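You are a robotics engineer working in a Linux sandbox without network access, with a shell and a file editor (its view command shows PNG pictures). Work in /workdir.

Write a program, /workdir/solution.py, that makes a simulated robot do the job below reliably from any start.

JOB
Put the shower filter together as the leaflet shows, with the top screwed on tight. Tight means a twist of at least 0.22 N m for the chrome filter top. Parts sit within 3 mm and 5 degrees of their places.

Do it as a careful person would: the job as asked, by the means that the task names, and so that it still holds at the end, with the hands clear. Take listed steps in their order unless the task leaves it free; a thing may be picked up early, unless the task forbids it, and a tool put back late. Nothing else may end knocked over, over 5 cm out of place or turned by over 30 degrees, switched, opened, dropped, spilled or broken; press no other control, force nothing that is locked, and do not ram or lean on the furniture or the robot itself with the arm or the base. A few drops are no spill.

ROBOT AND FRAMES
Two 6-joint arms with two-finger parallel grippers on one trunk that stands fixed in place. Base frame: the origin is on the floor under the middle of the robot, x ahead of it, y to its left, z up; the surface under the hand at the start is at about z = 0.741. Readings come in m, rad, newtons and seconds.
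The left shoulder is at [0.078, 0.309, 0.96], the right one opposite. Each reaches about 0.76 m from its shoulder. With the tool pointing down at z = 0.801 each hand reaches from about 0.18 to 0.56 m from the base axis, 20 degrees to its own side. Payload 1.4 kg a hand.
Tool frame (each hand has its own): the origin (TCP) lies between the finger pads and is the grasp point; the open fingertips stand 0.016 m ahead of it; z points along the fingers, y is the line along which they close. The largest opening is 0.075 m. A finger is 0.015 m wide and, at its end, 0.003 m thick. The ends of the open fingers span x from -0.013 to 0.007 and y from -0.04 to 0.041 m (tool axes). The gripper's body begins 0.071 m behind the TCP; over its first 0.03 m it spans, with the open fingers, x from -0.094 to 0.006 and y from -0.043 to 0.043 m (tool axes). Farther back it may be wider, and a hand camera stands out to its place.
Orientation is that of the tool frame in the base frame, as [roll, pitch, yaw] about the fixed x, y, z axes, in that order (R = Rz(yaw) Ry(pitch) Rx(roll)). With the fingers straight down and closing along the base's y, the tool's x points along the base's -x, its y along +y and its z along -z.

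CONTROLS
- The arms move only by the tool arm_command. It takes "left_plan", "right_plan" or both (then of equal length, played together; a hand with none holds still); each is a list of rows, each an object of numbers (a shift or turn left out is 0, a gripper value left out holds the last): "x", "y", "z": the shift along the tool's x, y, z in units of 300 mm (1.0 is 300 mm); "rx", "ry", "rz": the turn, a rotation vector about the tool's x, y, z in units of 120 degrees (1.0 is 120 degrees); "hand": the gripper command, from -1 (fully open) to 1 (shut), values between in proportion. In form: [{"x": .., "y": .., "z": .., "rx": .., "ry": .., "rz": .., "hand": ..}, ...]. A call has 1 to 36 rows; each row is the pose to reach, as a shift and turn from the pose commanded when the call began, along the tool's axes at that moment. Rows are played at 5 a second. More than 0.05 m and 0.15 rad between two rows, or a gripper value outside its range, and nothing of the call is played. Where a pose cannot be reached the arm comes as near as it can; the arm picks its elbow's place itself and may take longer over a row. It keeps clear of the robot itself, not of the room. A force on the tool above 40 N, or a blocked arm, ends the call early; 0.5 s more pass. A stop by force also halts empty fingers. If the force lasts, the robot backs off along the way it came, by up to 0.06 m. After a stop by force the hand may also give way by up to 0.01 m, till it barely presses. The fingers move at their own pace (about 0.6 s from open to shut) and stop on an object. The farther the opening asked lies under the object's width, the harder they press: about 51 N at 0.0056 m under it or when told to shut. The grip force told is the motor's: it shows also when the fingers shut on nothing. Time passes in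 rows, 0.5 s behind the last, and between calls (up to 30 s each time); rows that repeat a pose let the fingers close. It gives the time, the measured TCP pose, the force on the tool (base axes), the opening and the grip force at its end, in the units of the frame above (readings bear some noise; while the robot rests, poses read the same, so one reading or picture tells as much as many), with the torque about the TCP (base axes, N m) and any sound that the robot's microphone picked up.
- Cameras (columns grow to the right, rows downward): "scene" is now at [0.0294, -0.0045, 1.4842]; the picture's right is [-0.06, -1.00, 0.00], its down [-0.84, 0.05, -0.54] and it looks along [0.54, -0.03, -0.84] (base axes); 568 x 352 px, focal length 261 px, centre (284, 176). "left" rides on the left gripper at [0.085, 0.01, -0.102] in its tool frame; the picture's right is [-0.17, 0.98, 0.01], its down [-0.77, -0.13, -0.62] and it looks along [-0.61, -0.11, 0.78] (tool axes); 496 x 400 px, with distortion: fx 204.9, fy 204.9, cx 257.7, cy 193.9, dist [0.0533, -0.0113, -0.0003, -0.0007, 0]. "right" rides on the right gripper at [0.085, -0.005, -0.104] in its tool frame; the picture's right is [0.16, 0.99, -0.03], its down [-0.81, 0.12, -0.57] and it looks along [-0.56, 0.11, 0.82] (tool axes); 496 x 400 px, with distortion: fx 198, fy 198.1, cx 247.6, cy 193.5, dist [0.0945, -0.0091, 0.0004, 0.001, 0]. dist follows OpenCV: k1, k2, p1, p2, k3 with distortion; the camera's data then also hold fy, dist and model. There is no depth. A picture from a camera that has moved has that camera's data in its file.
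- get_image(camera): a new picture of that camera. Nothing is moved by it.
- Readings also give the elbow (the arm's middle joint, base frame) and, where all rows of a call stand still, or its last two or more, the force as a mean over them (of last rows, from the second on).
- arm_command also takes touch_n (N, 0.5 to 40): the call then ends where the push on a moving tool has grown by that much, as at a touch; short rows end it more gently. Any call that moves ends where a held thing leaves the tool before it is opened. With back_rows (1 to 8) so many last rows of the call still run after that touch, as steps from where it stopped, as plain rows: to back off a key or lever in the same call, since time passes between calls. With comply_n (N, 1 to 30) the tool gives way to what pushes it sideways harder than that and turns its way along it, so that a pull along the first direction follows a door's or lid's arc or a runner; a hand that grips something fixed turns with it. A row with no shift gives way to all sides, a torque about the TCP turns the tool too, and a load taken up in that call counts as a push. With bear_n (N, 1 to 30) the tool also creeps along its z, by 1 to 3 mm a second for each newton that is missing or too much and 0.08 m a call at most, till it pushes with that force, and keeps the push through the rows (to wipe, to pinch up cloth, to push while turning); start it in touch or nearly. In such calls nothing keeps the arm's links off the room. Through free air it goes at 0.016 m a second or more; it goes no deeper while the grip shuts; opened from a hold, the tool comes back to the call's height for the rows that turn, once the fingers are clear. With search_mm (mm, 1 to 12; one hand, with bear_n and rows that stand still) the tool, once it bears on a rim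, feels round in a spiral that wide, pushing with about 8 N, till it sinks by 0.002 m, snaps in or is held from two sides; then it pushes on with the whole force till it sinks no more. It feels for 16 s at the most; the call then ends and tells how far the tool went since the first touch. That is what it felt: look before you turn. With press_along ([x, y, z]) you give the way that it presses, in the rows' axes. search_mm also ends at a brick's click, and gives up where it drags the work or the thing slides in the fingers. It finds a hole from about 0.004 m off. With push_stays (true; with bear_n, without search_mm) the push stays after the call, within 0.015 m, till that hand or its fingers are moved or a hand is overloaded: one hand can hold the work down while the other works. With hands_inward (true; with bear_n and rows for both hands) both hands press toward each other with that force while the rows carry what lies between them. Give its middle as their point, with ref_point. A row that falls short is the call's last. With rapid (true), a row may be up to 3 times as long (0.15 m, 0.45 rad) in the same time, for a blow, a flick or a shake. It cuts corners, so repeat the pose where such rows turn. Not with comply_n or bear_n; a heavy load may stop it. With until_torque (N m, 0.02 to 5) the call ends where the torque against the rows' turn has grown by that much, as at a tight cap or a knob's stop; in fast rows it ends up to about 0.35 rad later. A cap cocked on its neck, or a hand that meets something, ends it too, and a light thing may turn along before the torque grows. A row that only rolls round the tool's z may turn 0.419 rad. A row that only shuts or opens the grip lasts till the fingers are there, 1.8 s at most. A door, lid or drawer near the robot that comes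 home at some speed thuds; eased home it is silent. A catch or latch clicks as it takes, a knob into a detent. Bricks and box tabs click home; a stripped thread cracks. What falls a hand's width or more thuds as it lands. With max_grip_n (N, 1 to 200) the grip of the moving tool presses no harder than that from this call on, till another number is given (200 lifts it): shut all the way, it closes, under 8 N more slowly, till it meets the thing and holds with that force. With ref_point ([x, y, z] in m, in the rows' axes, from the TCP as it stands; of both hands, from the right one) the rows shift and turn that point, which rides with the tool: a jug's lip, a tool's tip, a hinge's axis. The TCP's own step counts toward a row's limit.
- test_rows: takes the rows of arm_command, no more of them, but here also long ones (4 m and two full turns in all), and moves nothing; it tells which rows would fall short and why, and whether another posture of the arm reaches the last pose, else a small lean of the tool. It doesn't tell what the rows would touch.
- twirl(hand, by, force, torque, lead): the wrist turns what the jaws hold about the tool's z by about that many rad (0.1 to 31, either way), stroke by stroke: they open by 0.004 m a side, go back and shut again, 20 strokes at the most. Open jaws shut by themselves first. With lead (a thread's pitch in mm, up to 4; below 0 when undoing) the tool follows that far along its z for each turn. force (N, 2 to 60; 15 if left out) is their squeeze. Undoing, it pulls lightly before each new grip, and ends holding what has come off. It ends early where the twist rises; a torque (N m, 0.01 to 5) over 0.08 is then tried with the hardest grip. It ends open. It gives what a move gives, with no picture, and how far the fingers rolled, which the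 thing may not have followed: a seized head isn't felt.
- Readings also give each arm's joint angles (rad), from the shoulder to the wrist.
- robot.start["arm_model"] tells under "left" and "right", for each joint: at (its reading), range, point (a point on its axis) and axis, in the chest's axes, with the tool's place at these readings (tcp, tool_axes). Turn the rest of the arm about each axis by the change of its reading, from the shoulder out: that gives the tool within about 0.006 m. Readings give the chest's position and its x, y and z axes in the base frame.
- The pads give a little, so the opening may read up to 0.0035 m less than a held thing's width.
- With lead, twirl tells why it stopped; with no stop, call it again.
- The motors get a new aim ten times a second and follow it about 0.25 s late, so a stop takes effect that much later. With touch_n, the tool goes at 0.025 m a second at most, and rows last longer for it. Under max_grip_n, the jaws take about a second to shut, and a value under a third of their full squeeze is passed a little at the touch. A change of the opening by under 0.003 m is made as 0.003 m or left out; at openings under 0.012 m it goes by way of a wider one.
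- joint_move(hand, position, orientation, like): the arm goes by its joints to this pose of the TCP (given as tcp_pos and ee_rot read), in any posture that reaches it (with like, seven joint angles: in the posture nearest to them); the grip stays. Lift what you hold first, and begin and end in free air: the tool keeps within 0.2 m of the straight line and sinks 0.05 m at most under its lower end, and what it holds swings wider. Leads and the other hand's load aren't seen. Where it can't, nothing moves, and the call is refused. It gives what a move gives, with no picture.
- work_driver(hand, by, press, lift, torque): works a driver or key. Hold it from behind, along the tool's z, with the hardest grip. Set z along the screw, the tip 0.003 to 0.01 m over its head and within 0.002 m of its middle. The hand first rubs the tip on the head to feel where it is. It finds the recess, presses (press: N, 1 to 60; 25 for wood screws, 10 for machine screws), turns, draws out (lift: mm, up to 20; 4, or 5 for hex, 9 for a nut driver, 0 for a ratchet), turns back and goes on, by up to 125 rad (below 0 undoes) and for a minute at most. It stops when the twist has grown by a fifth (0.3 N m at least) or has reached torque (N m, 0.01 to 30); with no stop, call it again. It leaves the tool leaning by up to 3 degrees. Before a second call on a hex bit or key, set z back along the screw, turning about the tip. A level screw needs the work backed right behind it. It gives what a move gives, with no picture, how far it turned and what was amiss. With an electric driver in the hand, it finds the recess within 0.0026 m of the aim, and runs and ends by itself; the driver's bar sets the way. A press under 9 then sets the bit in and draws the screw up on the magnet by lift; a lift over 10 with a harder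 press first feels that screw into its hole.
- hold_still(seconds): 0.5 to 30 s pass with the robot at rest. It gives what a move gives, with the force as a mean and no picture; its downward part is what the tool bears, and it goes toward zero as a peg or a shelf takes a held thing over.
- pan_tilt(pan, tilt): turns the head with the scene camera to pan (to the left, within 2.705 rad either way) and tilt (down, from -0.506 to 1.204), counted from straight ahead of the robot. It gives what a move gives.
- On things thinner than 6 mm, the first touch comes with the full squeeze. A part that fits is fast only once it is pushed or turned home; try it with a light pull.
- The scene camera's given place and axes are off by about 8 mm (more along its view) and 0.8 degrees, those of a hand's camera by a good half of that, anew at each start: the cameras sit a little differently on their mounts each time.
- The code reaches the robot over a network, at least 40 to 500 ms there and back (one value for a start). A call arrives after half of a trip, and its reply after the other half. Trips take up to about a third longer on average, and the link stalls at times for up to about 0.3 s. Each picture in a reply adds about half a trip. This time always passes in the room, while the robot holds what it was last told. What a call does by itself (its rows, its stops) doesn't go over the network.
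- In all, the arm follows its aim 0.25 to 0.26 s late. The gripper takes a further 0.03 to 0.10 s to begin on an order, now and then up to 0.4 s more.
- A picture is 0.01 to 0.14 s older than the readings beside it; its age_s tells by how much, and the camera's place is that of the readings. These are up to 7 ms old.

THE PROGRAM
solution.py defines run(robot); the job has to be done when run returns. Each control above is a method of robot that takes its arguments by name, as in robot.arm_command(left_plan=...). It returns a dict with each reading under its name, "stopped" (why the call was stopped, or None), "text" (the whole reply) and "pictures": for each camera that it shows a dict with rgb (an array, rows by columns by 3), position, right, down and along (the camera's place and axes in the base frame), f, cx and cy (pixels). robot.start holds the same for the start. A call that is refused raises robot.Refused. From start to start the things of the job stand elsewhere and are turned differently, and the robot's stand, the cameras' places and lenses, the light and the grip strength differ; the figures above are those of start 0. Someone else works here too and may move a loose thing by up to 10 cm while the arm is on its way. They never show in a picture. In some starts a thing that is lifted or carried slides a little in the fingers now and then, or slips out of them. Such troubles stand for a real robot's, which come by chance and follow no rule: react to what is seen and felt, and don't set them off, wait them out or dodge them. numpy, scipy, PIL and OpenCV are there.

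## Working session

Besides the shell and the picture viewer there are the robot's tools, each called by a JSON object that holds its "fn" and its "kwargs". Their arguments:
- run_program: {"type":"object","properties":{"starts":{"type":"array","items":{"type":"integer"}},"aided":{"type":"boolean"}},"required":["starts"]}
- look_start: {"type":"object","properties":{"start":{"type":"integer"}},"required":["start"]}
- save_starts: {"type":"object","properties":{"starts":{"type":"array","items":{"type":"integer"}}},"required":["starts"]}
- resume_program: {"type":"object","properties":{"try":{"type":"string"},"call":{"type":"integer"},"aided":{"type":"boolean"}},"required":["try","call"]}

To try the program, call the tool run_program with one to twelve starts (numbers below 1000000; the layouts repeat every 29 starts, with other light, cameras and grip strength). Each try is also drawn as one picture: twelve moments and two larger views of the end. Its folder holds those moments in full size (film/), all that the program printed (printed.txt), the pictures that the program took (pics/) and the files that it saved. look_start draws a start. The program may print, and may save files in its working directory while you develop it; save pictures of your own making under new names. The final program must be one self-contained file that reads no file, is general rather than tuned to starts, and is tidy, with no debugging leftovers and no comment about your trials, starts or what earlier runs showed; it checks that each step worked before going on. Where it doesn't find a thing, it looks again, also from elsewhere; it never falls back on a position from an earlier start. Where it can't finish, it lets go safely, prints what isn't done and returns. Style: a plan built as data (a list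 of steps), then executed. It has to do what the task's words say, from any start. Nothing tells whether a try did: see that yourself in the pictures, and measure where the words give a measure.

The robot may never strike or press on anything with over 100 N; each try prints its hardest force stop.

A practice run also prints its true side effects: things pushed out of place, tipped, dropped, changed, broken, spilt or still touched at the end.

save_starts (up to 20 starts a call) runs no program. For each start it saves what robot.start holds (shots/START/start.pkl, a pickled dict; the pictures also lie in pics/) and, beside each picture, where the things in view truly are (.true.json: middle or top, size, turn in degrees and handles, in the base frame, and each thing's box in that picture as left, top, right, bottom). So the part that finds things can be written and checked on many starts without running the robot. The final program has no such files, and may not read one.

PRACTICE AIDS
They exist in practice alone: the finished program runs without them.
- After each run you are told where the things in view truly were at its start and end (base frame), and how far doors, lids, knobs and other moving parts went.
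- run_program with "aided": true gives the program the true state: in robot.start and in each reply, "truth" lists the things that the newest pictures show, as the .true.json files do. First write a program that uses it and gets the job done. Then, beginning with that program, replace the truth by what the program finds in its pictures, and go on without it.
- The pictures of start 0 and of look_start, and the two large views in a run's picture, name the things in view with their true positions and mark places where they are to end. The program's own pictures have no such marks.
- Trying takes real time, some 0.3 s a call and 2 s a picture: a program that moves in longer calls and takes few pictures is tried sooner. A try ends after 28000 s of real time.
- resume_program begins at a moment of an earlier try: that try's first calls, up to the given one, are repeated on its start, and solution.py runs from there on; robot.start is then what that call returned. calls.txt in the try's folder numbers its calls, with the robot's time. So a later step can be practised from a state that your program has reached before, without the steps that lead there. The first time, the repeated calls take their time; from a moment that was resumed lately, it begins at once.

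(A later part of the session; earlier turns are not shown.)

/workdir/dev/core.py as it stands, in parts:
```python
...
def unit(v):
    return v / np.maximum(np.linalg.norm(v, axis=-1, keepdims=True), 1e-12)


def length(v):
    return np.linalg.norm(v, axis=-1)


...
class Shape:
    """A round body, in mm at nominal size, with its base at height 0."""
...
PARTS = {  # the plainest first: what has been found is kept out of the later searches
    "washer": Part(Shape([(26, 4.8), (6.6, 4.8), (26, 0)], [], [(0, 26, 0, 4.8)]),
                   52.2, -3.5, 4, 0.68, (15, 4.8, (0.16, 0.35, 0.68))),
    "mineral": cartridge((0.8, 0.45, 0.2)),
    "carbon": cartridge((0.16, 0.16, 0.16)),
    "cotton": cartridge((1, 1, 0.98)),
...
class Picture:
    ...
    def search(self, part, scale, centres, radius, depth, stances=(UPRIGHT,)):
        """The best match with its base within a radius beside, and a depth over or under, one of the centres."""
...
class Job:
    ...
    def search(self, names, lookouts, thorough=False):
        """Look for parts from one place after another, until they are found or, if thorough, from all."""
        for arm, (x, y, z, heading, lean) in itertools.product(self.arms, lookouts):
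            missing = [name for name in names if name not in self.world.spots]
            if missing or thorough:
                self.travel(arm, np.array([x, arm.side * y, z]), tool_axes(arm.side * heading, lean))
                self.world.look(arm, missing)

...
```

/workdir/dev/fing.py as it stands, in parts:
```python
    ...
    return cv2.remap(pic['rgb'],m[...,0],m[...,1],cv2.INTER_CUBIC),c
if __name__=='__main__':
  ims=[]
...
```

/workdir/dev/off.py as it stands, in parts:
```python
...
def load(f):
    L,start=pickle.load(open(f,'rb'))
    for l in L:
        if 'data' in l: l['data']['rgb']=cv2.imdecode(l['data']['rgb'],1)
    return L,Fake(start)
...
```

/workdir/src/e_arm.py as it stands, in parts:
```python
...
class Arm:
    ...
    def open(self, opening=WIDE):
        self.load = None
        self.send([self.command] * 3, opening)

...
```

```bash
cd /workdir && awk '/STEP run the top/,0' runs/025_start7/trace.txt | cut -c1-170 | head -150
```

```text
247 STEP run the top down its thread clock 414
247 stroke
249 look r sta105 s1.061
251 reach [0.7 0.8 1.] [0.2 -0.3 -4.9]
252 look r sta93 s1.061
253 reach [-0.4 -0.7 -1.2] [-0.2 -0.9 -5.9]
254 reach [0.2 -0.2 0.5] [0. -1.1 -5.4]
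256 shut 63.0 53.1
258 q6 -1.13 lag 29 tq 0.05 [0.9, 1.4, 18.1] 63.0
259 q6 -0.74 lag 35 tq 0.08 [3.3, -0.2, 18.9] 63.0
262 stroked False top[0. 0. 98.] t0 y79.0 foo[321. -6. 742.] t0 y10.0
262 inspect
264 look r sta89 s1.061
264 level top 89.5 seat 92.0 top[0. 0. 98.] t0 y46.0 foo[319. -3. 742.] t0 y16.0
264 STEP tighten the top clock 445
266 look r sta109 s1.061
268 reach [0.3 0.2 1.3] [-0.3 -1.1 -4.7]
269 look r sta96 s1.061
270 reach [0.6 -0.2 -1.1] [0.2 -1.3 -5.7]
271 reach [0.1 -0.5 0.3] [0.3 -1.7 -5.4]
273 shut 63.0 53.2
276 look r sta62 sta87 s1.061 L[8.3 1.8 113.7] op63.0 t33.3/T33
277 hold_cup
278 reach [-2.4 0.9 -0.8] [-2.1 0.8 -4.7]
280 reach [-0.7 0.5 -0.] [-2.6 1.2 -4.8]
282 reach [4.2 -3.6 3.2] [0.9 -1.8 -2.]
283 reach [0.4 -0. 0.2] [1.3 -1.8 -1.9]
285 shut 64.4 53.3
285 wrench
286 q6 -1.47 lag 3 tq 0.02 [-0.7, -0.2, -4.5] 63.0
287 q6 -1.35 lag 6 tq 0.05 [-2.1, -1.2, -5.5] 63.0
288 q6 -1.24 lag 3 tq 0.10 [-1.8, -1.1, -7.3] 63.0
289 q6 -1.13 lag 8 tq 0.15 [-5.1, -1.8, -5.7] 63.0
290 q6 -1.02 lag 13 tq 0.08 [-1.1, 0.0, -5.9] 63.0
291 q6 -0.91 lag 15 tq 0.11 [-3.0, -0.9, -6.6] 63.0
292 q6 -0.80 lag 16 tq 0.12 [-3.1, 0.4, -6.9] 63.0
293 q6 -0.69 lag 16 tq 0.11 [-3.6, 0.2, -7.2] 62.7
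294 q6 -0.59 lag 17 tq 0.13 [-2.3, 0.3, -8.0] 62.7
295 q6 -0.48 lag 22 tq 0.11 [-1.1, 0.7, -8.0] 62.7
296 q6 -0.38 lag 26 tq 0.17 [-4.2, -0.5, -8.8] 62.7
297 q6 -0.27 lag 26 tq 0.10 [-3.1, -0.4, -6.8] 62.7
298 q6 -0.17 lag 27 tq 0.15 [-3.5, -0.8, -8.0] 62.7
299 q6 -0.07 lag 30 tq 0.14 [-3.4, -1.4, -8.4] 62.7
300 q6 0.04 lag 29 tq 0.10 [-3.8, -0.9, -7.9] 62.7
301 q6 0.14 lag 35 tq 0.12 [-4.7, -0.8, -5.7] 62.7
302 q6 0.25 lag 33 tq 0.15 [-2.3, -0.7, -7.2] 62.7
303 q6 0.35 lag 37 tq 0.17 [-1.1, -0.7, -7.5] 62.7
304 q6 0.45 lag 39 tq 0.11 [-2.5, -0.5, -5.5] 62.7
305 q6 0.57 lag 36 tq 0.08 [-1.4, -1.3, -7.2] 62.7
306 q6 0.67 lag 36 tq 0.17 [-0.4, -0.2, -5.4] 62.7
307 q6 0.78 lag 43 tq 0.11 [-1.1, -0.9, -7.0] 62.7
308 q6 0.89 lag 38 tq 0.08 [-1.4, -0.2, -7.4] 62.7
309 q6 1.02 lag 25 tq 0.06 [2.2, -1.0, -5.0] 62.7
310 q6 1.13 lag 26 tq 0.04 [1.9, -1.3, -3.9] 62.7
311 q6 1.24 lag 27 tq 0.06 [1.5, -1.3, -3.3] 62.7
312 q6 1.36 lag 24 tq 0.06 [1.0, -2.4, -3.7] 62.7
313 q6 1.48 lag 25 tq 0.08 [-1.0, -1.3, -3.5] 62.7
314 q6 1.59 lag 33 tq 0.07 [-1.4, -0.9, -5.6] 62.7
315 q6 1.72 lag 21 tq 0.10 [-0.5, -2.2, -4.6] 62.7
316 q6 1.85 lag 22 tq 0.06 [0.4, 0.1, -5.6] 62.7
321 hold_cup
322 reach [-0.2 -0.6 1.7] [1.1 -2.4 -0.5]
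324 reach [0.7 -0.4 -0.5] [1.7 -2.7 -0.9]
326 reach [-0. -0.9 -0.1] [1.7 -3.5 -1.]
327 reach [-0.1 0.4 -0.2] [1.7 -3.1 -1.2]
329 shut 64.4 53.2
329 wrench
330 q6 -1.20 lag 7 tq 0.10 [0.0, -0.8, -7.1] 62.4
331 q6 -1.09 lag 6 tq 0.06 [-1.7, -0.8, -6.3] 62.4
332 q6 -0.99 lag 17 tq 0.09 [-0.8, -1.2, -5.8] 62.4
333 q6 -0.87 lag 15 tq 0.08 [-2.2, -1.7, -7.3] 62.4
334 q6 -0.77 lag 19 tq 0.07 [-1.8, -1.2, -5.8] 62.4
335 q6 -0.66 lag 16 tq 0.06 [-1.6, -2.2, -6.7] 62.4
336 q6 -0.55 lag 17 tq 0.11 [-2.9, -1.7, -5.3] 62.4
337 q6 -0.44 lag 17 tq 0.07 [-2.1, -2.2, -7.5] 62.4
338 q6 -0.34 lag 22 tq 0.09 [-2.6, -0.3, -7.6] 62.4
339 q6 -0.24 lag 29 tq 0.08 [-2.0, -1.5, -7.4] 62.4
340 q6 -0.13 lag 24 tq 0.09 [-3.4, -2.4, -7.2] 62.4
341 q6 -0.03 lag 33 tq 0.10 [-3.9, -1.4, -5.9] 62.4
342 q6 0.07 lag 31 tq 0.11 [-1.8, -1.7, -7.3] 62.4
343 q6 0.18 lag 33 tq 0.12 [-0.3, -2.2, -7.3] 62.4
344 q6 0.29 lag 31 tq 0.05 [-2.6, -1.3, -7.8] 62.4
345 q6 0.39 lag 32 tq 0.07 [-1.8, -2.7, -5.3] 62.4
346 q6 0.49 lag 36 tq 0.11 [-2.3, -2.3, -6.3] 62.4
347 q6 0.61 lag 30 tq 0.11 [0.1, -1.3, -6.8] 62.4
348 q6 0.71 lag 37 tq 0.11 [-1.7, -2.0, -6.6] 62.4
349 q6 0.83 lag 30 tq 0.06 [2.5, -1.2, -5.3] 62.4
350 q6 0.93 lag 35 tq 0.12 [0.0, -2.2, -6.1] 62.4
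351 q6 1.05 lag 33 tq 0.09 [-0.1, -0.6, -6.5] 62.4
352 q6 1.16 lag 30 tq 0.12 [1.0, -2.1, -3.0] 62.4
353 q6 1.29 lag 23 tq 0.13 [0.0, -2.4, -3.2] 62.4
354 q6 1.40 lag 23 tq 0.11 [0.1, -2.3, -3.5] 62.4
355 q6 1.52 lag 19 tq 0.09 [1.2, -3.6, -3.0] 62.4
356 q6 1.64 lag 21 tq 0.08 [-1.2, -1.3, -4.3] 62.4
357 q6 1.77 lag 17 tq 0.09 [1.1, -1.4, -3.9] 62.4
358 q6 1.90 lag 15 tq 0.06 [0.5, -2.8, -3.5] 62.4
363 hold_cup
365 reach [-1.6 1.6 0.1] [-3.5 -0.3 -2.6]
367 reach [0.7 1. -1.6] [-2.9 0.6 -3.9]
369 reach [4.8 -3.5 2.8] [1.3 -2.3 -1.5]
370 reach [-0.1 0.4 -0.4] [1.2 -2. -1.8]
372 shut 64.0 52.8
372 wrench
373 q6 -0.95 lag 10 tq 0.06 [-1.3, -2.5, -6.5] 62.4
374 q6 -0.84 lag 16 tq 0.08 [-0.5, -1.9, -7.2] 62.4
375 q6 -0.73 lag 12 tq 0.07 [0.2, -0.6, -6.3] 62.4
376 q6 -0.63 lag 19 tq 0.10 [-3.5, -2.1, -7.1] 62.4
377 q6 -0.52 lag 20 tq 0.03 [-1.7, -0.8, -6.9] 62.4
378 q6 -0.42 lag 24 tq 0.13 [-2.0, -1.5, -7.2] 62.4
379 q6 -0.31 lag 23 tq 0.10 [-3.6, -1.4, -8.2] 62.4
380 q6 -0.20 lag 20 tq 0.07 [-1.8, -1.2, -7.0] 62.4
381 q6 -0.11 lag 31 tq 0.06 [-1.9, 0.3, -7.7] 62.4
382 q6 0.00 lag 26 tq 0.09 [-3.3, -0.4, -6.8] 62.4
383 q6 0.11 lag 25 tq 0.13 [-2.7, -0.3, -7.9] 62.4
384 q6 0.21 lag 30 tq 0.07 [-1.9, -1.6, -6.4] 62.4
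385 q6 0.32 lag 29 tq 0.11 [-3.3, -1.4, -6.8] 62.4
386 q6 0.42 lag 36 tq 0.13 [0.2, -1.7, -6.5] 62.4
387 q6 0.53 lag 29 tq 0.11 [-0.8, -2.3, -7.0] 62.4
388 q6 0.64 lag 30 tq 0.09 [-0.7, -1.7, -8.0] 62.4
389 q6 0.74 lag 38 tq 0.10 [-1.3, -0.9, -7.5] 62.4
390 q6 0.85 lag 33 tq 0.08 [0.0, -0.9, -5.3] 62.4
391 q6 0.98 lag 21 tq 0.04 [0.9, -0.3, -6.4] 62.4
392 q6 1.08 lag 25 tq 0.06 [0.4, 0.2, -6.1] 62.4
393 q6 1.20 lag 20 tq 0.06 [1.2, -0.6, -6.6] 62.4
394 q6 1.31 lag 26 tq 0.13 [-1.4, -2.3, -6.4] 62.4
395 q6 1.43 lag 26 tq 0.07 [0.4, -1.3, -5.3] 62.4
396 q6 1.56 lag 16 tq 0.12 [-1.5, -1.7, -6.1] 62.4
397 q6 1.68 lag 17 tq 0.10 [0.7, -1.9, -5.0] 62.4
398 q6 1.81 lag 9 tq 0.08 [0.5, -2.6, -4.8] 62.4
403 hold_cup
404 reach [-2.3 2.2 -0.8] [-0.8 -0.2 -2.5]
407 reach [0.3 0.3 -0.8] [1. -2.6 -1.3]
409 reach [1.7 -0.4 0.3] [2.5 -2.9 -1.1]
410 reach [0.1 -0.1 -0.1] [2.6 -3. -1.1]
412 shut 64.0 52.9
412 wrench
413 q6 -0.71 lag 16 tq 0.09 [1.0, -1.1, -6.8] 62.4
414 q6 -0.60 lag 17 tq 0.07 [-2.0, -0.9, -5.7] 62.4
415 q6 -0.50 lag 20 tq 0.07 [-2.8, -2.6, -6.0] 62.4
416 q6 -0.40 lag 24 tq 0.07 [-1.8, -1.4, -7.5] 62.4
417 q6 -0.29 lag 24 tq 0.06 [0.3, -0.4, -7.4] 62.4
418 q6 -0.18 lag 23 tq 0.17 [-4.4, -1.7, -8.2] 62.4
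419 q6 -0.09 lag 31 tq 0.13 [-1.3, -1.7, -6.7] 62.4
420 q6 0.03 lag 25 tq 0.07 [-2.6, -1.3, -7.0] 62.4
421 q6 0.13 lag 28 tq 0.05 [-2.9, -2.0, -6.7] 62.4
422 q6 0.24 lag 28 tq 0.07 [-2.0, -0.8, -6.0] 62.4
423 q6 0.34 lag 28 tq 0.10 [-1.4, -1.2, -7.2] 62.4
424 q6 0.45 lag 28 tq 0.09 [-0.8, -1.7, -6.9] 62.4
425 q6 0.56 lag 26 tq 0.07 [-2.2, -1.5, -4.1] 62.4
426 q6 0.66 lag 29 tq 0.08 [-0.5, -1.6, -5.9] 62.4
```

```bash
cd /workdir && ls -l --time-style=full-iso runs/025_start7/pics | awk '{print $7,$9}' | grep png | awk 'NR%6==0' | head -30; ls -l --time-style=full-iso runs/025_start7; grep END runs/02[0-5]*/trace.txt | sed 's/END.*real/ real/'; for d in runs/02[0-5]*; do echo $d $(tail -1 $d/calls.txt); done
```

```text
00:00:00.000000000 009_scene.png
00:00:00.000000000 026_right.png
00:00:00.000000000 048_left.png
00:00:00.000000000 077_right.png
00:00:00.000000000 101_right.png
00:00:00.000000000 122_left.png
00:00:00.000000000 145_left.png
00:00:00.000000000 163_left.png
00:00:00.000000000 189_left.png
00:00:00.000000000 209_right.png
00:00:00.000000000 234_right.png
00:00:00.000000000 254_right.png
00:00:00.000000000 275_right.png
00:00:00.000000000 302_right.png
00:00:00.000000000 364_left.png
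00:00:00.000000000 490_left.png
total 30864
-rw-r--r-- 1 agent agent    12162 1970-01-01 00:00:00.000000000 +0000 calls.txt
drwxr-xr-x 2 agent agent     4096 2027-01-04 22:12:12.595592436 +0000 film
-rw-r--r-- 1 agent agent  1399718 1970-01-01 00:00:00.000000000 +0000 film.png
-rw-r--r-- 1 agent agent   175527 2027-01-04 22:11:51.651591553 +0000 lags.pkl
-rw-r--r-- 1 agent agent 29096977 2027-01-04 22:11:51.647591552 +0000 log.pkl
drwxr-xr-x 2 agent agent    12288 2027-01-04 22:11:46.544008410 +0000 pics
-rw-r--r-- 1 agent agent      245 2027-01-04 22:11:51.619591551 +0000 printed.txt
-rw-r--r-- 1 agent agent    65338 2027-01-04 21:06:07.641466369 +0000 solution.py
-rw-r--r-- 1 agent agent   804924 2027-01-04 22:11:51.650620852 +0000 states.pkl
-rw-r--r-- 1 agent agent    17967 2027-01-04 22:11:51.619591551 +0000 trace.txt
runs/022_start6/trace.txt: 78  real 149 cpu 23
runs/023_start6/trace.txt:334  real 962 cpu 53
runs/023_start7/trace.txt: 81  real 189 cpu 19
runs/024_start6/trace.txt:38  real 82 cpu 15
runs/024_start7/trace.txt:39  real 89 cpu 16
runs/025_start6/trace.txt:549  real 3870 cpu 38
runs/025_start7/trace.txt:522  real 3943 cpu 45
runs/020_start6 344 474.9 s get_image
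runs/021_start0 20 35.8 s arm_command
runs/021_start1 20 29.1 s arm_command
runs/021_start10 20 34.3 s arm_command
runs/021_start11 20 26.9 s arm_command
runs/021_start2 20 34.3 s arm_command
runs/021_start3 20 33.5 s arm_command
runs/021_start4 20 31.0 s arm_command
runs/021_start5 20 30.6 s arm_command
runs/021_start6 20 29.0 s arm_command
runs/021_start7 20 29.7 s arm_command
runs/021_start8 20 27.8 s arm_command
runs/021_start9 20 27.0 s arm_command
runs/022_start6 78 141.5 s get_image
runs/023_start6 334 524.5 s get_image
runs/023_start7 81 146.9 s arm_command
runs/024_start6 38 68.7 s get_image
runs/024_start7 39 77.2 s get_image
runs/025_start6 549 744.8 s arm_command
runs/025_start7 522 758.5 s arm_command
```

```bash
cd /workdir && awk '$1>=495' runs/025_start7/trace.txt | cut -c1-170; echo; awk '/STEP run the top/,/STEP tighten/' runs/025_start6/trace.txt | cut -c1-170; grep -c wrench runs/025_start6/trace.txt; awk '/STEP tighten/,0' runs/025_start6/trace.txt | tail -22 | cut -c1-170; ls dev; ps aux --sort=-%cpu | head -5
```

```text
495 q6 0.32 lag 28 tq 0.10 [-1.5, -0.8, -7.0] 62.4
496 q6 0.43 lag 25 tq 0.09 [-0.3, -0.5, -6.7] 62.4
497 q6 0.53 lag 25 tq 0.10 [-2.3, -0.6, -4.2] 62.4
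498 q6 0.64 lag 24 tq 0.03 [0.2, -0.2, -6.2] 62.4
499 q6 0.75 lag 23 tq 0.10 [-0.6, -2.3, -5.7] 62.4
500 q6 0.86 lag 28 tq 0.09 [0.4, -1.6, -5.6] 62.4
501 q6 0.98 lag 13 tq 0.06 [1.3, -0.9, -3.9] 62.4
502 q6 1.09 lag 16 tq 0.07 [0.9, -1.4, -5.2] 62.4
503 q6 1.18 lag 41 tq 0.26 [1.4, -0.8, -5.3] 62.4
504 q6 1.20 lag 57 tq 0.42 [1.8, -1.8, -5.3] 62.4
505 q6 1.24 lag 56 tq 0.39 [2.6, -0.7, -6.2] 62.4
506 q6 1.27 lag 66 tq 0.52 [1.5, -2.9, -5.9] 62.4
510 STEP stand the filter on the table clock 731
512 stand
514 look r sta77 sta92 s1.061 L[1.3 1.9 115.4] op62.4 t2.6/T2
516 reach [-0.1 -0.5 7.6] [1.3 0.2 11.4]
519 inspect foot
521 look r sta64 s1.061
521 STEP take the hands away clock 753
522 END was[0. 1. 21.] t0 y-45.0 min[1. 0. 50.] t0 y-167.0 car[0. 1. 27.] t0 y135.0 cot[0. 0. 73.] t0 y86.0 foo[331. -4. 742.] t0 y-145.0 top[0. 0. 93.] t0 y-51.0 she[1. 

230 STEP run the top down its thread clock 359
230 stroke
232 look r sta116 s0.974
234 reach [-0.1 0.2 0.9] [-1.1 -0.5 -4.6]
235 look r sta123 s0.974
236 reach [0.1 -0. -1.] [-1.1 -0.5 -5.4]
237 reach [-0.2 -0.7 -0.3] [-1.3 -1.1 -5.7]
239 shut 57.2 51.2
241 q6 -1.19 lag 33 tq 0.10 [1.5, -0.7, 17.8] 57.0
244 stroked False top[0. 0. 91.] t0 y96.0 foo[315. -5. 734.] t0 y-132.0
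244 inspect
246 look r sta107 s0.974
246 level top 91.0 seat 92.0 top[0. 0. 90.] t0 y74.0 foo[315. -6. 734.] t0 y-132.0
246 STEP tighten the top clock 387
7
520 q6 0.24 lag 28 tq 0.10 [-0.4, -1.0, -4.6] 57.4
521 q6 0.36 lag 22 tq 0.11 [-1.4, -0.7, -4.2] 57.4
522 q6 0.46 lag 27 tq 0.10 [-0.5, -1.6, -5.2] 57.4
523 q6 0.57 lag 27 tq 0.08 [-3.1, -1.1, -4.0] 57.4
524 q6 0.67 lag 29 tq 0.09 [-0.5, -1.3, -4.8] 57.4
525 q6 0.79 lag 23 tq 0.08 [-1.4, -2.1, -4.3] 57.4
526 q6 0.89 lag 31 tq 0.09 [0.2, -0.9, -5.1] 57.4
527 q6 1.02 lag 14 tq 0.05 [-0.6, 0.1, -4.9] 57.4
528 q6 1.12 lag 20 tq 0.06 [2.2, -0.6, -3.7] 57.4
529 q6 1.24 lag 17 tq 0.05 [1.1, -0.5, -5.8] 57.4
530 q6 1.36 lag 12 tq 0.09 [2.7, -0.9, -4.7] 57.4
531 q6 1.46 lag 36 tq 0.37 [1.9, -0.3, -4.7] 57.4
532 q6 1.48 lag 51 tq 0.39 [0.1, -1.3, -4.5] 57.4
533 q6 1.51 lag 64 tq 0.49 [0.4, -0.8, -5.0] 57.4
537 STEP stand the filter on the table clock 719
539 stand
541 look r sta87 s0.974 L[0.3 1.8 108.2] op57.4 t0.8/T2
543 reach [-0.9 -0.4 7.5] [-2.3 -1.4 8.9]
546 inspect foot
548 look r sta76 s0.974
548 STEP take the hands away clock 740
549 END was[0. 0. 20.] t0 y-9.0 min[1. 0. 24.] t0 y-129.0 car[0. 0. 67.] t0 y11.0 cot[0. 0. 45.] t0 y-150.0 foo[315. -6. 734.] t0 y-109.0 top[0. 0. 85.] t0 y-18.0 she[1. 
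ba.py
ba2.py
ba3.py
base.py
build.sh
cand.pkl
core.py
dbg.py
dims.py
e1.py
e2.py
e3.py
fing.py
fing2.py
fing3.py
free_006_start1.pkl
free_006_start6.pkl
lay.py
layplot.py
leaf.py
log.py
look.py
model6.py
mont.py
off.py
p1.py
p2.py
p2lib.py
p3.py
p4.py
p5.py
p6.py
p7.py
p8.py
rz.py
s1.py
show.py
sizes.py
sub.py
survey.py
t.py
tg.py
tleaf.py
ts1.py
ts2.py
ts3.py
ts4.py
tsh.py
tw.py
vis0.py
USER       PID %CPU %MEM    VSZ   RSS TTY      STAT START   TIME COMMAND
root         1  0.2  0.3  65424 13320 ?        S<Ll 16:42   0:49 /process_api --firecracker-init --addr 0.0.0.0:2024 --max-ws-buffer-size 32768 --block-local-connections --log-vsock-port 5002 --control-vsock-port 5001 --listen-vsock-port 2024 --tcp-readiness-only --auth-required
root      2377  0.2  0.0      0     0 ?        I    18:18   0:29 [kdamond.0]
root      4167  0.0  0.0      0     0 ?        I    20:56   0:00 [kworker/1:1-cgroup_pidlist_destroy]
```

```bash
cd /workdir && for d in runs/021*; do echo $d $(stat -c %y $d/solution.py | cut -c12-19) $(stat -c %y $d/printed.txt | cut -c12-19) $(stat -c %y $d/film | cut -c12-19); done; for d in runs/01[4-9]* runs/020*; do echo $d $(stat -c %y $d/solution.py | cut -c12-19) $(stat -c %y $d/printed.txt | cut -c12-19) $(tail -1 $d/calls.txt); done; grep STEP runs/023_start6/trace.txt; nproc; free -m; df -h /workdir | tail -1
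```

```text
runs/021_start0 19:44:09 19:44:43 19:44:54
runs/021_start1 19:44:43 19:45:13 19:45:22
runs/021_start10 19:45:15 19:45:45 19:45:54
runs/021_start11 19:44:38 19:45:06 19:45:16
runs/021_start2 19:44:09 19:44:42 19:44:51
runs/021_start3 19:45:18 19:45:47 19:45:57
runs/021_start4 19:44:10 19:44:40 19:44:51
runs/021_start5 19:45:18 19:45:45 19:45:53
runs/021_start6 19:45:18 19:45:44 19:45:53
runs/021_start7 19:44:45 19:45:17 19:45:26
runs/021_start8 19:44:10 19:44:39 19:44:49
runs/021_start9 19:44:45 19:45:14 19:45:23
runs/014_start6 17:59:03 18:18:10 215 663.6 s get_image
runs/015_start6 18:19:14 18:23:05 225 302.9 s get_image
runs/016_start6 18:25:52 18:25:53 203 269.1 s arm_command
runs/017_start6 18:26:29 18:42:31 327 496.5 s arm_command
runs/018_start6 18:43:56 19:01:00 331 459.4 s get_image
runs/019_start6 19:04:01 19:04:24 31 26.0 s test_rows
runs/020_start6 19:06:20 19:13:52 344 474.9 s get_image
  0 STEP get the arms ready clock 0
  6 STEP read the leaflet clock 5
  8 STEP find the parts clock 6
 25 STEP stand the foot where both hands reach it clock 50
 48 STEP put in the washer clock 81
 77 STEP put on the first cartridge clock 124
110 STEP put on the second cartridge clock 177
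138 STEP put on the third cartridge clock 220
165 STEP put on the shell clock 260
291 STEP put on the top clock 438
2
               total        used        free      shared  buff/cache   available
Mem:            3984         298        3764          13          91        3686
Swap:              0           0           0
/dev/vda        252G  2.5G   79G   4% /
```

View /workdir/runs/025_start7/film.png

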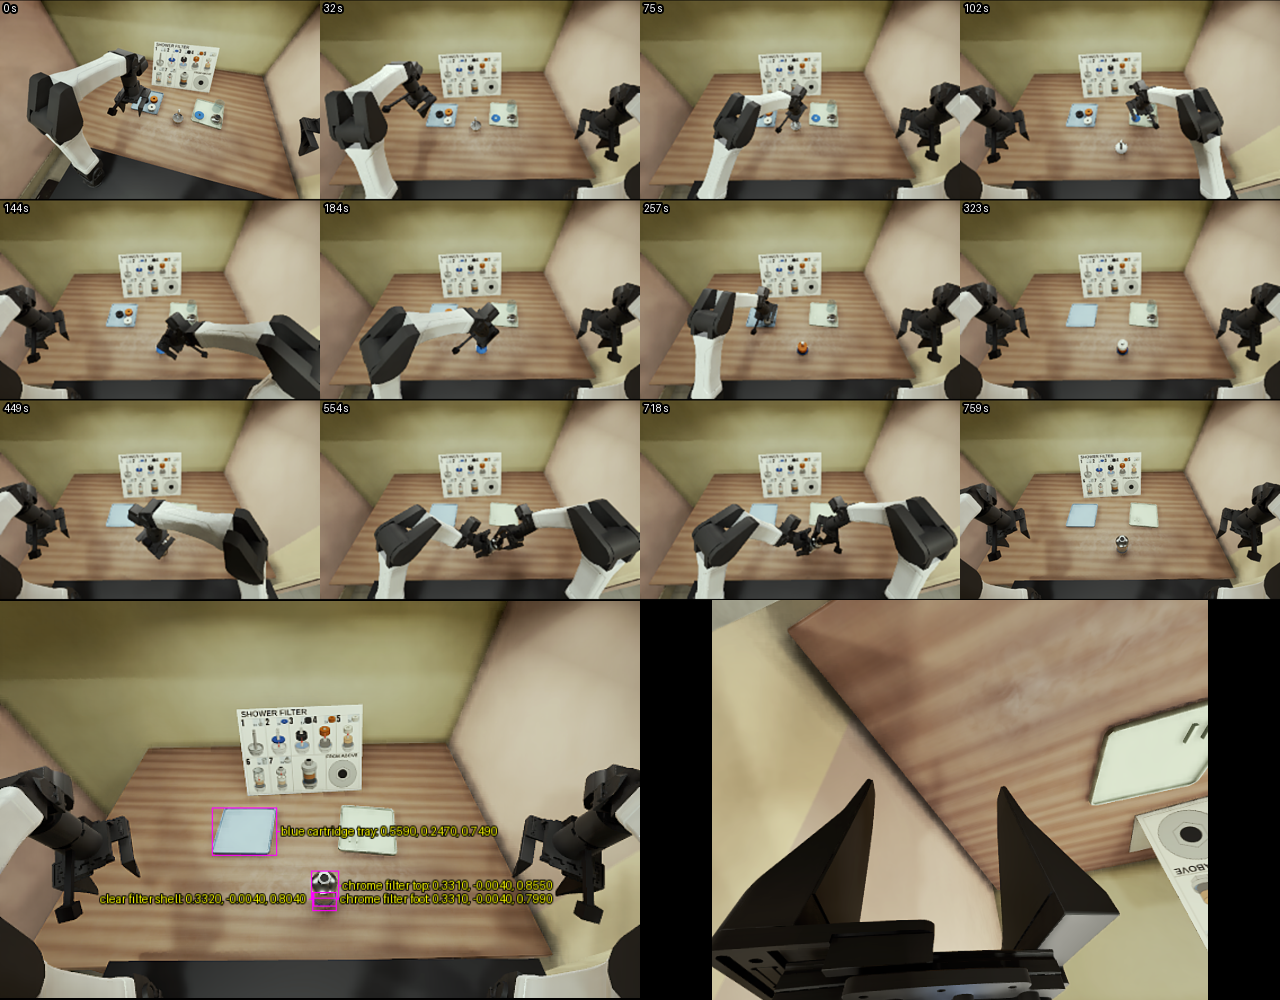

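```bash
cd /workdir && cat dev/show.py && awk '$1>=173 && $1<=250' runs/025_start7/trace.txt | cut -c1-150; cat runs/025_start7/printed.txt
```

```text
# show.py run  n[:name] ...   : pictures with fitted outlines (cropped on name)
import sys,pickle,cv2,numpy as np,glob
L=None;ims=[];cols=3;sz=500
for a in sys.argv[1:]:
    if a.startswith('c='): cols=int(a[2:]);continue
    if a.startswith('s='): sz=int(a[2:]);continue
    if '_' in a: L={l['n']:l for l in pickle.load(open(glob.glob(f"runs/{a.replace('_','_start')}/log.pkl")[0],'rb'))[0]};continue
    n,_,name=a.partition(':');l=L[int(n)];im=cv2.imdecode(l['data']['rgb'],1)[...,::-1];F=l.get('fits',[])
    c=np.array(im.shape[1::-1])/2;w=im.shape[1]
    if name:
        px=np.vstack([[f for f in F if f['name'].startswith(k)][0]['px'] for k in name.split('+')]);c=(px.max(0)+px.min(0))/2;w=(px.max(0)-px.min(0)).max()*1.35
    k=sz/w*(1 if l['cam']=='scene' else -1);h=sz if name else int(sz*0.81);M=np.array([[k,0,sz/2-k*c[0]],[0,k,h/2-k*c[1]]])
    im=cv2.warpAffine(im,M,(sz,h),flags=cv2.INTER_CUBIC)
    for f in F:
        for q in f['px']@M[:,:2].T+M[:,2]: cv2.circle(im,tuple(int(v) for v in q.round()),int(abs(k)>2),(0,255,0) if f['merit']>0.55 else (0,0,255),-1)
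    cv2.putText(im,n,(3,14),0,0.5,(0,0,0),3);cv2.putText(im,n,(3,14),0,0.5,(0,255,255),1);ims.append(im)
H=max(i.shape[0] for i in ims);ims=[cv2.copyMakeBorder(i,0,H-i.shape[0],0,0,0) for i in ims];cols=min(cols,len(ims))
while len(ims)%cols: ims.append(ims[0]*0)
cv2.imwrite('view/a.png',np.vstack([np.hstack(ims[i:i+cols]) for i in range(0,len(ims),cols)]))
173 look l sta121 s1.059
173 level cotton 67.9 seat 67.4 cot[0. 0. 73.] t0 y-117.0 foo[322. -6. 742.] t0 y11.0
173 STEP put on the shell clock 286
173 pick shell
176 look r she65 s1.059
177 reach [-0.8 0.4 -0.4] [-0.7 0.3 -4.4]
178 look r she54 she50 s1.059
178 SETBACK the shell is no longer where it was she[276. -189. 7.] t0 y-164.0
178 recover
182 pick shell
185 look l she19 s1.059
187 look l she77 s1.059
190 look r she71 s1.059
191 reach [-0.9 2.5 -0.9] [-0.7 2.1 -4.7]
192 look r she55 s1.059
194 reach [-2.2 -0.4 -5.2] [-2.6 1.8 -9.1]
195 reach [-0.4 -0.2 0.2] [-2.9 1.6 -8.9]
196 look r she80 s1.058
198 shut 55.8 25.3
200 look r she96 s1.058 L[5.2 0.5 29.6] op55.8 t1.7/T2
202 look r she59 she82 sta131 s1.058 L[8.1 0.4 28.5] op55.8 t1.5/T2 est [-5.3 -4.9 130.4] true [-5. -1. 129.5] ft0
202 align
204 look r she80 she80 sta122 s1.058 L[8.2 0.3 28.4] op55.8 t0.1/T1 est [-1.1 1.5 99.5] true [-2. 4. 99.5] ft0
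206 look r she84 sta126 s1.059 L[8.1 0.2 28.4] op55.8 t0.4/T1 est [0.1 0.4 102.1] true [-1. 3. 102.5] ft0
208 threaded she44 she81 L[4.5 0. 33.] op55.8 t15.1/T1 est [3.1 3.6 77.1] true [-1. 2. 80.5] ft0
208 lower
209 reach [-3.2 -3.5 -0.1] [-2.4 -3.7 -5.5]
210 reach [-3.6 -2.8 -10.2] [-5.4 -6.1 -14.1]
211 reach [0.3 0.2 -1.6] [-5.2 -6. -15.5]
212 reach [1.3 1.6 7.] [-4.1 -4.6 -9.5]
213 reach [1.3 1.3 -0.9] [-3. -3.5 -10.3]
215 inspect
217 look r sta95 s1.059
217 level shell 24.3 seat 24.8 she[1. 0. 27.] t3 y-123.0 foo[321. -5. 742.] t0 y10.0
217 STEP put on the top clock 370
217 pick top
219 look r top103 s1.059
221 reach [-3. -1.5 0.1] [1.8 -2.2 -2.9]
222 look r top110 s1.059
224 reach [-4.5 -1. -4.9] [-2. -3. -7.1]
227 reach [-1.4 -0.3 -3.] [-5.6 -4. -15.3]
228 look r top93 s1.060
230 shut 63.0 25.0
232 look r top93 s1.060 L[8.4 0.5 23.6] op63.0 t3.6/T4
234 look r top86 sta88 s1.060 L[8. 0.4 23.6] op63.0 t1.7/T2 est [-4.8 -7. 129.5] true [-4. -4. 128.] ft0
234 align
236 look r top93 sta89 s1.060 L[7.9 0.4 23.6] op63.0 t0.5/T1 est [-2.9 -1. 113.7] true [-2. 1. 114.] ft0
238 look r top89 sta87 s1.061 L[7.9 0.4 23.6] op63.0 t0.2/T1 est [-1.4 0.8 116.5] true [0. 2. 117.] ft0
240 look r top88 sta90 s1.061 L[7.8 0.4 23.6] op63.0 t0.3/T1 est [0.4 -0.2 117.3] true [1. 2. 118.] ft0
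242 threaded top88 L[7.6 0.5 23.8] op63.0 t0.3/T0 est [-0.3 -0.8 97.8] true [0. 0. 98.] ft0
242 lower
243 reach [0.4 1.1 0.] [2.8 1.7 -3.5]
245 inspect
247 look r sta82 s1.061
247 level top None seat 92.0 top[0. 0. 98.] t0 y79.0 foo[321. -6. 742.] t0 y10.0
247 STEP run the top down its thread clock 414
247 stroke
249 look r sta105 s1.061
level washer 20.0 20.0
level carbon 24.8 24.8
level mineral 46.1 46.1
level cotton 67.9 67.4
put on the shell: the shell is no longer where it was
level shell 24.3 24.8
level top None 92.0
level 89.5
The filter is together and its top is tight.
```

```bash
cd /workdir && python3 dev/show.py c=4 s=400 025_7 176:she 178:she 192:she 196:she 200:she 202:she 206:she 208:she && python3 - <<'E'
import pickle,numpy as np
np.set_printoptions(precision=1,suppress=True)
for r in ('025_start7','025_start6'):
  L=pickle.load(open(f'runs/{r}/log.pkl','rb'))[0]
  for l in L:
    for f in l.get('fits',[]):
        if f['name']=='shell' and 'shell' in l['T'] and f['merit']>0.4:
            t=l['T']['shell'];o=[g for g in l['fits'] if g['name']=='top' and g['merit']>.55]
            tt=l['T']['top']
            print(r[-1],l['n'],l['cam'][0],'m%.2f'%f['merit'],'err',(f['base']-np.r_[t['centre'][:2],t['foot_top_z'][0]])*1000,'top err',(o[0]['base']-np.r_[tt['centre'][:2],tt['foot_top_z'][0]])*1000 if o else '',t['centre'][:2],'d%.0f'%(np.linalg.norm(f['base']-f['eye'])*1000))
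E
```

```text
7 12 l m0.76 err [ 1.7 -6.3 -6. ] top err [-3.3 -1.4 -1.3] [0.598, -0.195] d480
7 19 r m0.97 err [ 15.1   6.9 -12.3] top err [ 1.7  7.9 -1.8] [0.598, -0.195] d451
7 21 r m0.71 err [ 7.9 -4.  -8.9] top err [-3.   3.1 -2. ] [0.598, -0.195] d427
7 23 r m0.94 err [  1.7   2.1 -11.2] top err [-5.4 -2.  -6.5] [0.598, -0.195] d409
7 25 r m0.47 err [ 8.9  3.9 -5.1] top err [-13.6   3.6   8.5] [0.598, -0.195] d438
7 51 r m0.69 err [20.  -1.5 -6.4] top err [-6.3  2.7 -1. ] [0.598, -0.195] d269
7 53 r m0.43 err [ 3.8  0.4 -4.4] top err  [0.598, -0.195] d216
7 64 r m0.60 err [ 1.5  5.6 -0.6] top err  [0.598, -0.195] d217
7 118 l m0.61 err [-3.6 13.3 -1.8] top err  [0.598, -0.195] d485
7 150 l m0.52 err [-3.   4.8 -0.2] top err  [0.598, -0.195] d493
7 154 l m0.72 err [-1.6  5.9 -0.4] top err  [0.598, -0.195] d490
7 158 l m0.52 err [-1.1  3.8  0.7] top err  [0.598, -0.195] d499
7 176 r m0.66 err [-0.6  8.4 -7.7] top err [-7.5  4.3 -0.6] [0.598, -0.195] d246
7 178 r m0.55 err [-2.7  9.   1.2] top err  [0.598, -0.195] d194
7 178 r m0.51 err [-1.   7.  -0.4] top err  [0.598, -0.195] d196
7 187 l m0.78 err [-1.9  6.  -5.5] top err [-7.7  9.9 -0.2] [0.598, -0.195] d460
7 190 r m0.71 err [-0.4  9.3 -7.2] top err [-7.3  4.9  0.3] [0.598, -0.195] d245
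7 192 r m0.56 err [-1.   7.4 -0.8] top err  [0.598, -0.195] d197
7 196 r m0.80 err [-2.8  8.8 -1.5] top err [-6.9  8.5 -1.4] [0.598, -0.195] d151
7 200 r m0.97 err [-4.3  7.7  1.9] top err [-6.2  6.2  0.4] [0.591, -0.197] d149
7 202 r m0.60 err [-6.3  3.4  3.8] top err  [0.317, -0.007] d149
7 202 r m0.82 err [-7.9  1.2  4.1] top err  [0.317, -0.007] d147
7 204 r m0.80 err [-6.9  1.1  2.3] top err  [0.32, -0.002] d146
7 204 r m0.80 err [-6.9  1.1  2.3] top err  [0.32, -0.002] d146
7 206 r m0.84 err [-7.   1.3  2.1] top err  [0.321, -0.003] d146
7 208 r m0.45 err [-6.9  1.8  2.1] top err  [0.321, -0.004] d147
7 208 r m0.82 err [-3.7  5.3 -1. ] top err  [0.321, -0.004] d152
6 10 l m0.43 err [121.4 237.3  38. ] top err  [0.539, -0.159] d483
6 12 l m1.16 err [ 21.6 -11.8   3.4] top err  [0.539, -0.159] d423
6 16 l m1.07 err [ 22.2 -20.   -0.1] top err [ 7.5 -3.7  8.9] [0.539, -0.159] d543
6 19 r m0.82 err [19.6  7.4 -6. ] top err [8.7 3.8 8.7] [0.539, -0.159] d425
6 21 r m1.11 err [17.2 -2.3 -3.8] top err [7.5 4.2 7.1] [0.539, -0.159] d392
6 23 r m1.12 err [10.6  2.5 -2.8] top err [ 5.  -3.2  5.7] [0.539, -0.159] d407
6 25 r m0.56 err [6.8 6.8 6.8] top err [2.3 6.2 8. ] [0.539, -0.159] d394
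6 27 r m0.79 err [7.4 3.1 2. ] top err  [0.539, -0.159] d319
6 30 r m0.64 err [15.9 -0.2 -1.9] top err  [0.539, -0.159] d293
6 38 r m0.58 err [6.1 2.8 6.9] top err  [0.539, -0.159] d263
6 49 r m0.65 err [8.1 0.8 0.9] top err [1.8 0.2 4.6] [0.539, -0.159] d274
6 52 r m0.64 err [7.2 2.4 5.3] top err [2.2 2.  6.4] [0.539, -0.159] d229
6 56 r m0.55 err [8.9 1.8 3.9] top err [3.  2.1 5.1] [0.539, -0.159] d227
6 61 r m0.64 err [7.4 2.2 5.7] top err [2.8 1.5 6.6] [0.539, -0.159] d240
6 63 r m0.51 err [-1.2  3.1 10.4] top err  [0.539, -0.159] d356
6 81 l m0.82 err [ 11.8 -12.5   0. ] top err  [0.539, -0.159] d481
6 84 l m0.84 err [ 11.3 -12.4  -0.3] top err  [0.539, -0.159] d446
6 88 l m0.87 err [ 13.5 -16.5   1.9] top err  [0.539, -0.159] d446
6 92 l m0.78 err [ 14.2 -16.5  -0.4] top err  [0.539, -0.159] d457
6 100 l m0.43 err [18.3 -9.9 -1. ] top err  [0.539, -0.159] d449
6 114 l m1.06 err [12.6 -8.9  0.8] top err  [0.539, -0.159] d421
6 129 l m0.41 err [ 23.3 -12.4  -2. ] top err  [0.539, -0.159] d453
6 131 l m0.43 err [16.  -4.4 -3.7] top err  [0.539, -0.159] d446
6 143 l m0.54 err [14.  -5.7 -0.1] top err [ 8.5 -0.3  2.6] [0.539, -0.159] d431
6 146 l m0.72 err [ 23.3 -29.5  -4.7] top err  [0.539, -0.159] d422
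6 150 l m0.61 err [5.1 2.8 4.4] top err  [0.539, -0.159] d381
6 154 l m0.88 err [13.3 -9.5  3.2] top err  [0.539, -0.159] d405
6 156 l m0.44 err [ 34.9 -23.9  -6.9] top err [7.  0.9 5.4] [0.539, -0.159] d479
6 158 l m0.40 err [16.7 -7.1 -1.1] top err  [0.539, -0.159] d446
6 173 r m0.71 err [7.6 4.1 1.6] top err [5.  1.7 5.5] [0.539, -0.159] d245
6 176 r m0.71 err [11.1 -0.6 -0.8] top err  [0.539, -0.159] d202
6 181 r m0.85 err [3.6 1.4 5.4] top err  [0.539, -0.159] d154
6 185 r m0.71 err [5.2 0.3 6.1] top err  [0.531, -0.162] d155
6 185 r m0.99 err [11.   1.8  4.4] top err  [0.531, -0.162] d161
6 187 r m0.96 err [8.8 4.9 7.2] top err  [0.311, -0.009] d161
6 189 r m1.07 err [10.4  3.3  4. ] top err  [0.311, -0.005] d161
6 191 r m1.01 err [9.7 3.2 3.9] top err  [0.312, -0.008] d161
6 193 r m0.99 err [10.4  2.6  4.4] top err  [0.311, -0.007] d161
6 195 r m0.88 err [10.7  4.1  3.5] top err  [0.313, -0.007] d161
```

View /workdir/view/a.png

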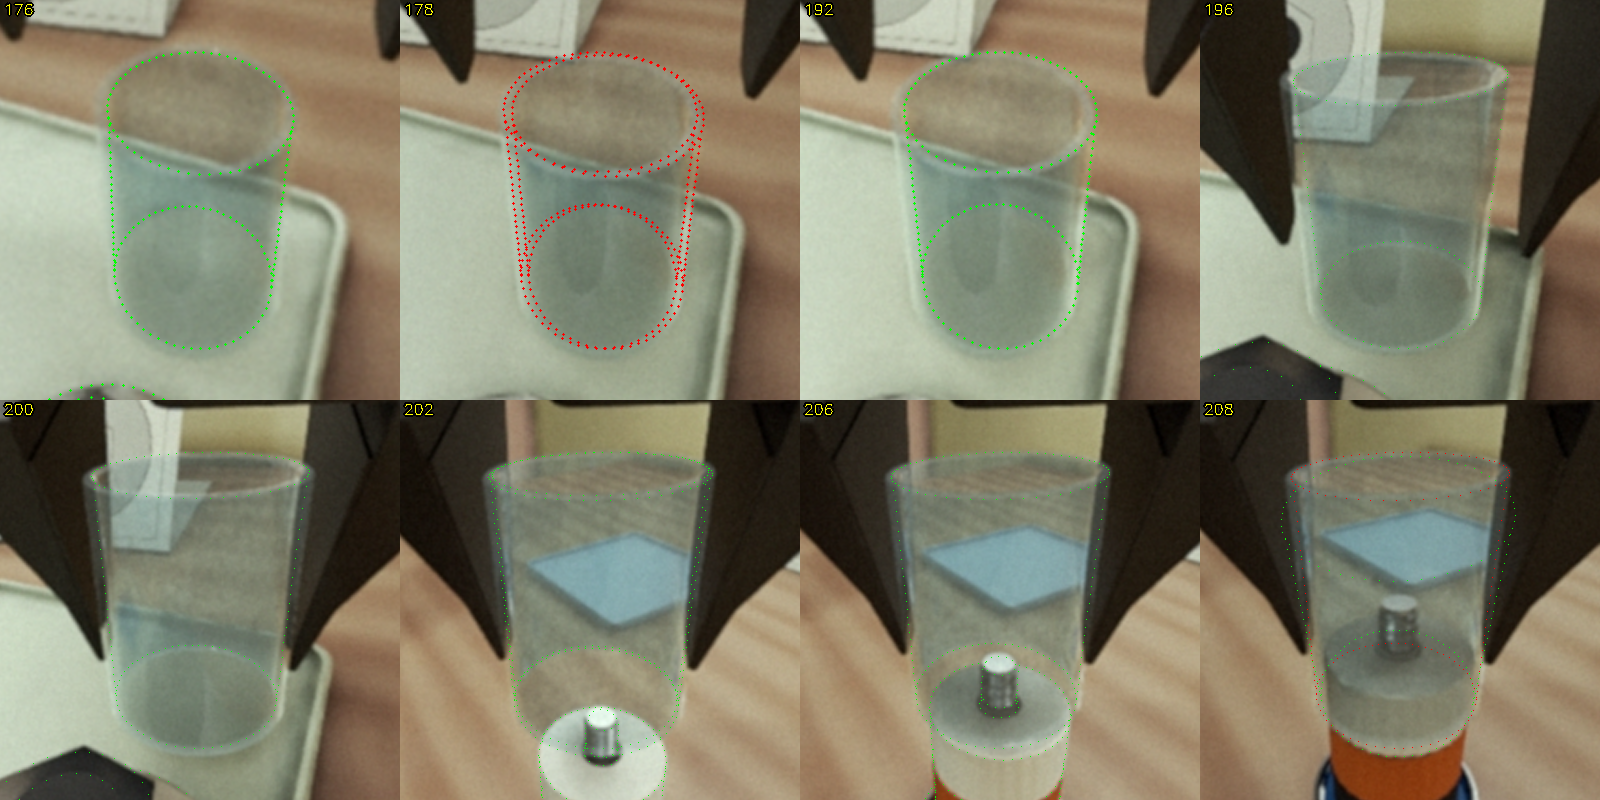

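```bash
cd /workdir && cat > dev/tshell.py <<'E'
import sys,pickle,glob;sys.path.insert(0,'dev')
from core import *
np.set_printoptions(precision=1,suppress=True,linewidth=200)
def cases(runs,name='shell'):
    for r in runs:
        for l in pickle.load(open(f'{r}/log.pkl','rb'))[0]:
            F=[f for f in l.get('fits',[]) if f['name']==name and f['merit']>0.4 and 'white' in f]
            if not F or name not in l['T']: continue
            f=F[0];t=l['T'][name];tb=np.r_[t['centre'][:2],t['foot_top_z'][0]]
            if length(f['base']-tb)>0.045: continue
            d=dict(l['data']);d['rgb']=cv2.imdecode(d['rgb'],1);p=Picture(d);p.eye,p.axes,p.white=f['eye'],f['cam'],f['white']
            ref=[(g['base']-np.r_[l['T'][n]['centre'][:2],l['T'][n]['foot_top_z'][0]]) for g in l['fits'] for n in [{'stack':'foot'}.get(g['name'],g['name'])] if n in l['seen'] and n!=name and g['merit']>0.7 and length((g['base']-f['base'])[:2])<0.12]
            yield r[-9:],l,p,f,(tb+np.mean(ref,0) if ref else None)
if __name__=='__main__':
    C=list(cases(['runs/025_start6','runs/025_start7','runs/023_start6']))
    def sh(o,i,h=66,b=0): return Shape([(o,h),(i,h),(o,b),(i,b)],[(o,0,66),(i,0,66)],[])
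    V={'old':PARTS['shell'].shape,'26.25/23.75':sh(26.25,23.75),'26.25/23.25':sh(26.25,23.25),'26.5/24':sh(26.5,24),'26/23':sh(26,23),
       'half':Shape([(26.25,66),(23.5,66),(24.9,-0.8)],[(26.25,0,66),(23.5,0,66)],[])}
    for k,s in V.items():
        part=replace(PARTS['shell'],shape=s,tint=0);R=[]
        for r,l,p,f,tb in C:
            m=p.search(part,f['scale'],[f['base']],0.006,0.008);d=length(f['base']-p.eye)
            e=(m.base-tb)@unit(f['base']-p.eye)*1000 if tb is not None else np.nan
            R.append((d,m.merit*0.32,e))
        R=np.array(R)
        print(k,*['| %d sc %.2f+-%.2f e %.1f+-%.1f'%(q.sum(),R[q,1].mean(),R[q,1].std(),np.nanmean(R[q,2]),np.nanstd(R[q,2])) for a,b in((0,.17),(.17,.3),(.3,.6)) for q in [(R[:,0]>a)&(R[:,0]<b)]])
E
export OMP_NUM_THREADS=1 OPENBLAS_NUM_THREADS=1; time python3 dev/tshell.py
```

```text
old | 14 sc 0.35+-0.05 e 2.5+-3.2 | 65 sc 0.33+-0.07 e 4.5+-7.0 | 59 sc 0.27+-0.11 e 15.8+-10.2
26.25/23.75 | 14 sc 0.31+-0.04 e -0.8+-1.4 | 65 sc 0.29+-0.06 e 1.8+-7.4 | 59 sc 0.25+-0.10 e 10.5+-10.8
26.25/23.25 | 14 sc 0.30+-0.04 e -1.7+-1.5 | 65 sc 0.28+-0.06 e 2.7+-7.9 | 59 sc 0.24+-0.09 e 7.3+-6.5
26.5/24 | 14 sc 0.33+-0.03 e 0.3+-1.4 | 65 sc 0.29+-0.06 e 3.1+-7.0 | 59 sc 0.24+-0.09 e 12.6+-10.6
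26/23 | 14 sc 0.30+-0.04 e -2.1+-2.8 | 65 sc 0.28+-0.06 e 1.2+-7.3 | 59 sc 0.24+-0.09 e 5.3+-6.4
half | 14 sc 0.34+-0.05 e -1.1+-3.8 | 65 sc 0.30+-0.06 e 2.7+-7.6 | 59 sc 0.26+-0.09 e 9.4+-7.3
real	0m11.169s
user	0m10.527s
sys	0m0.592s
```

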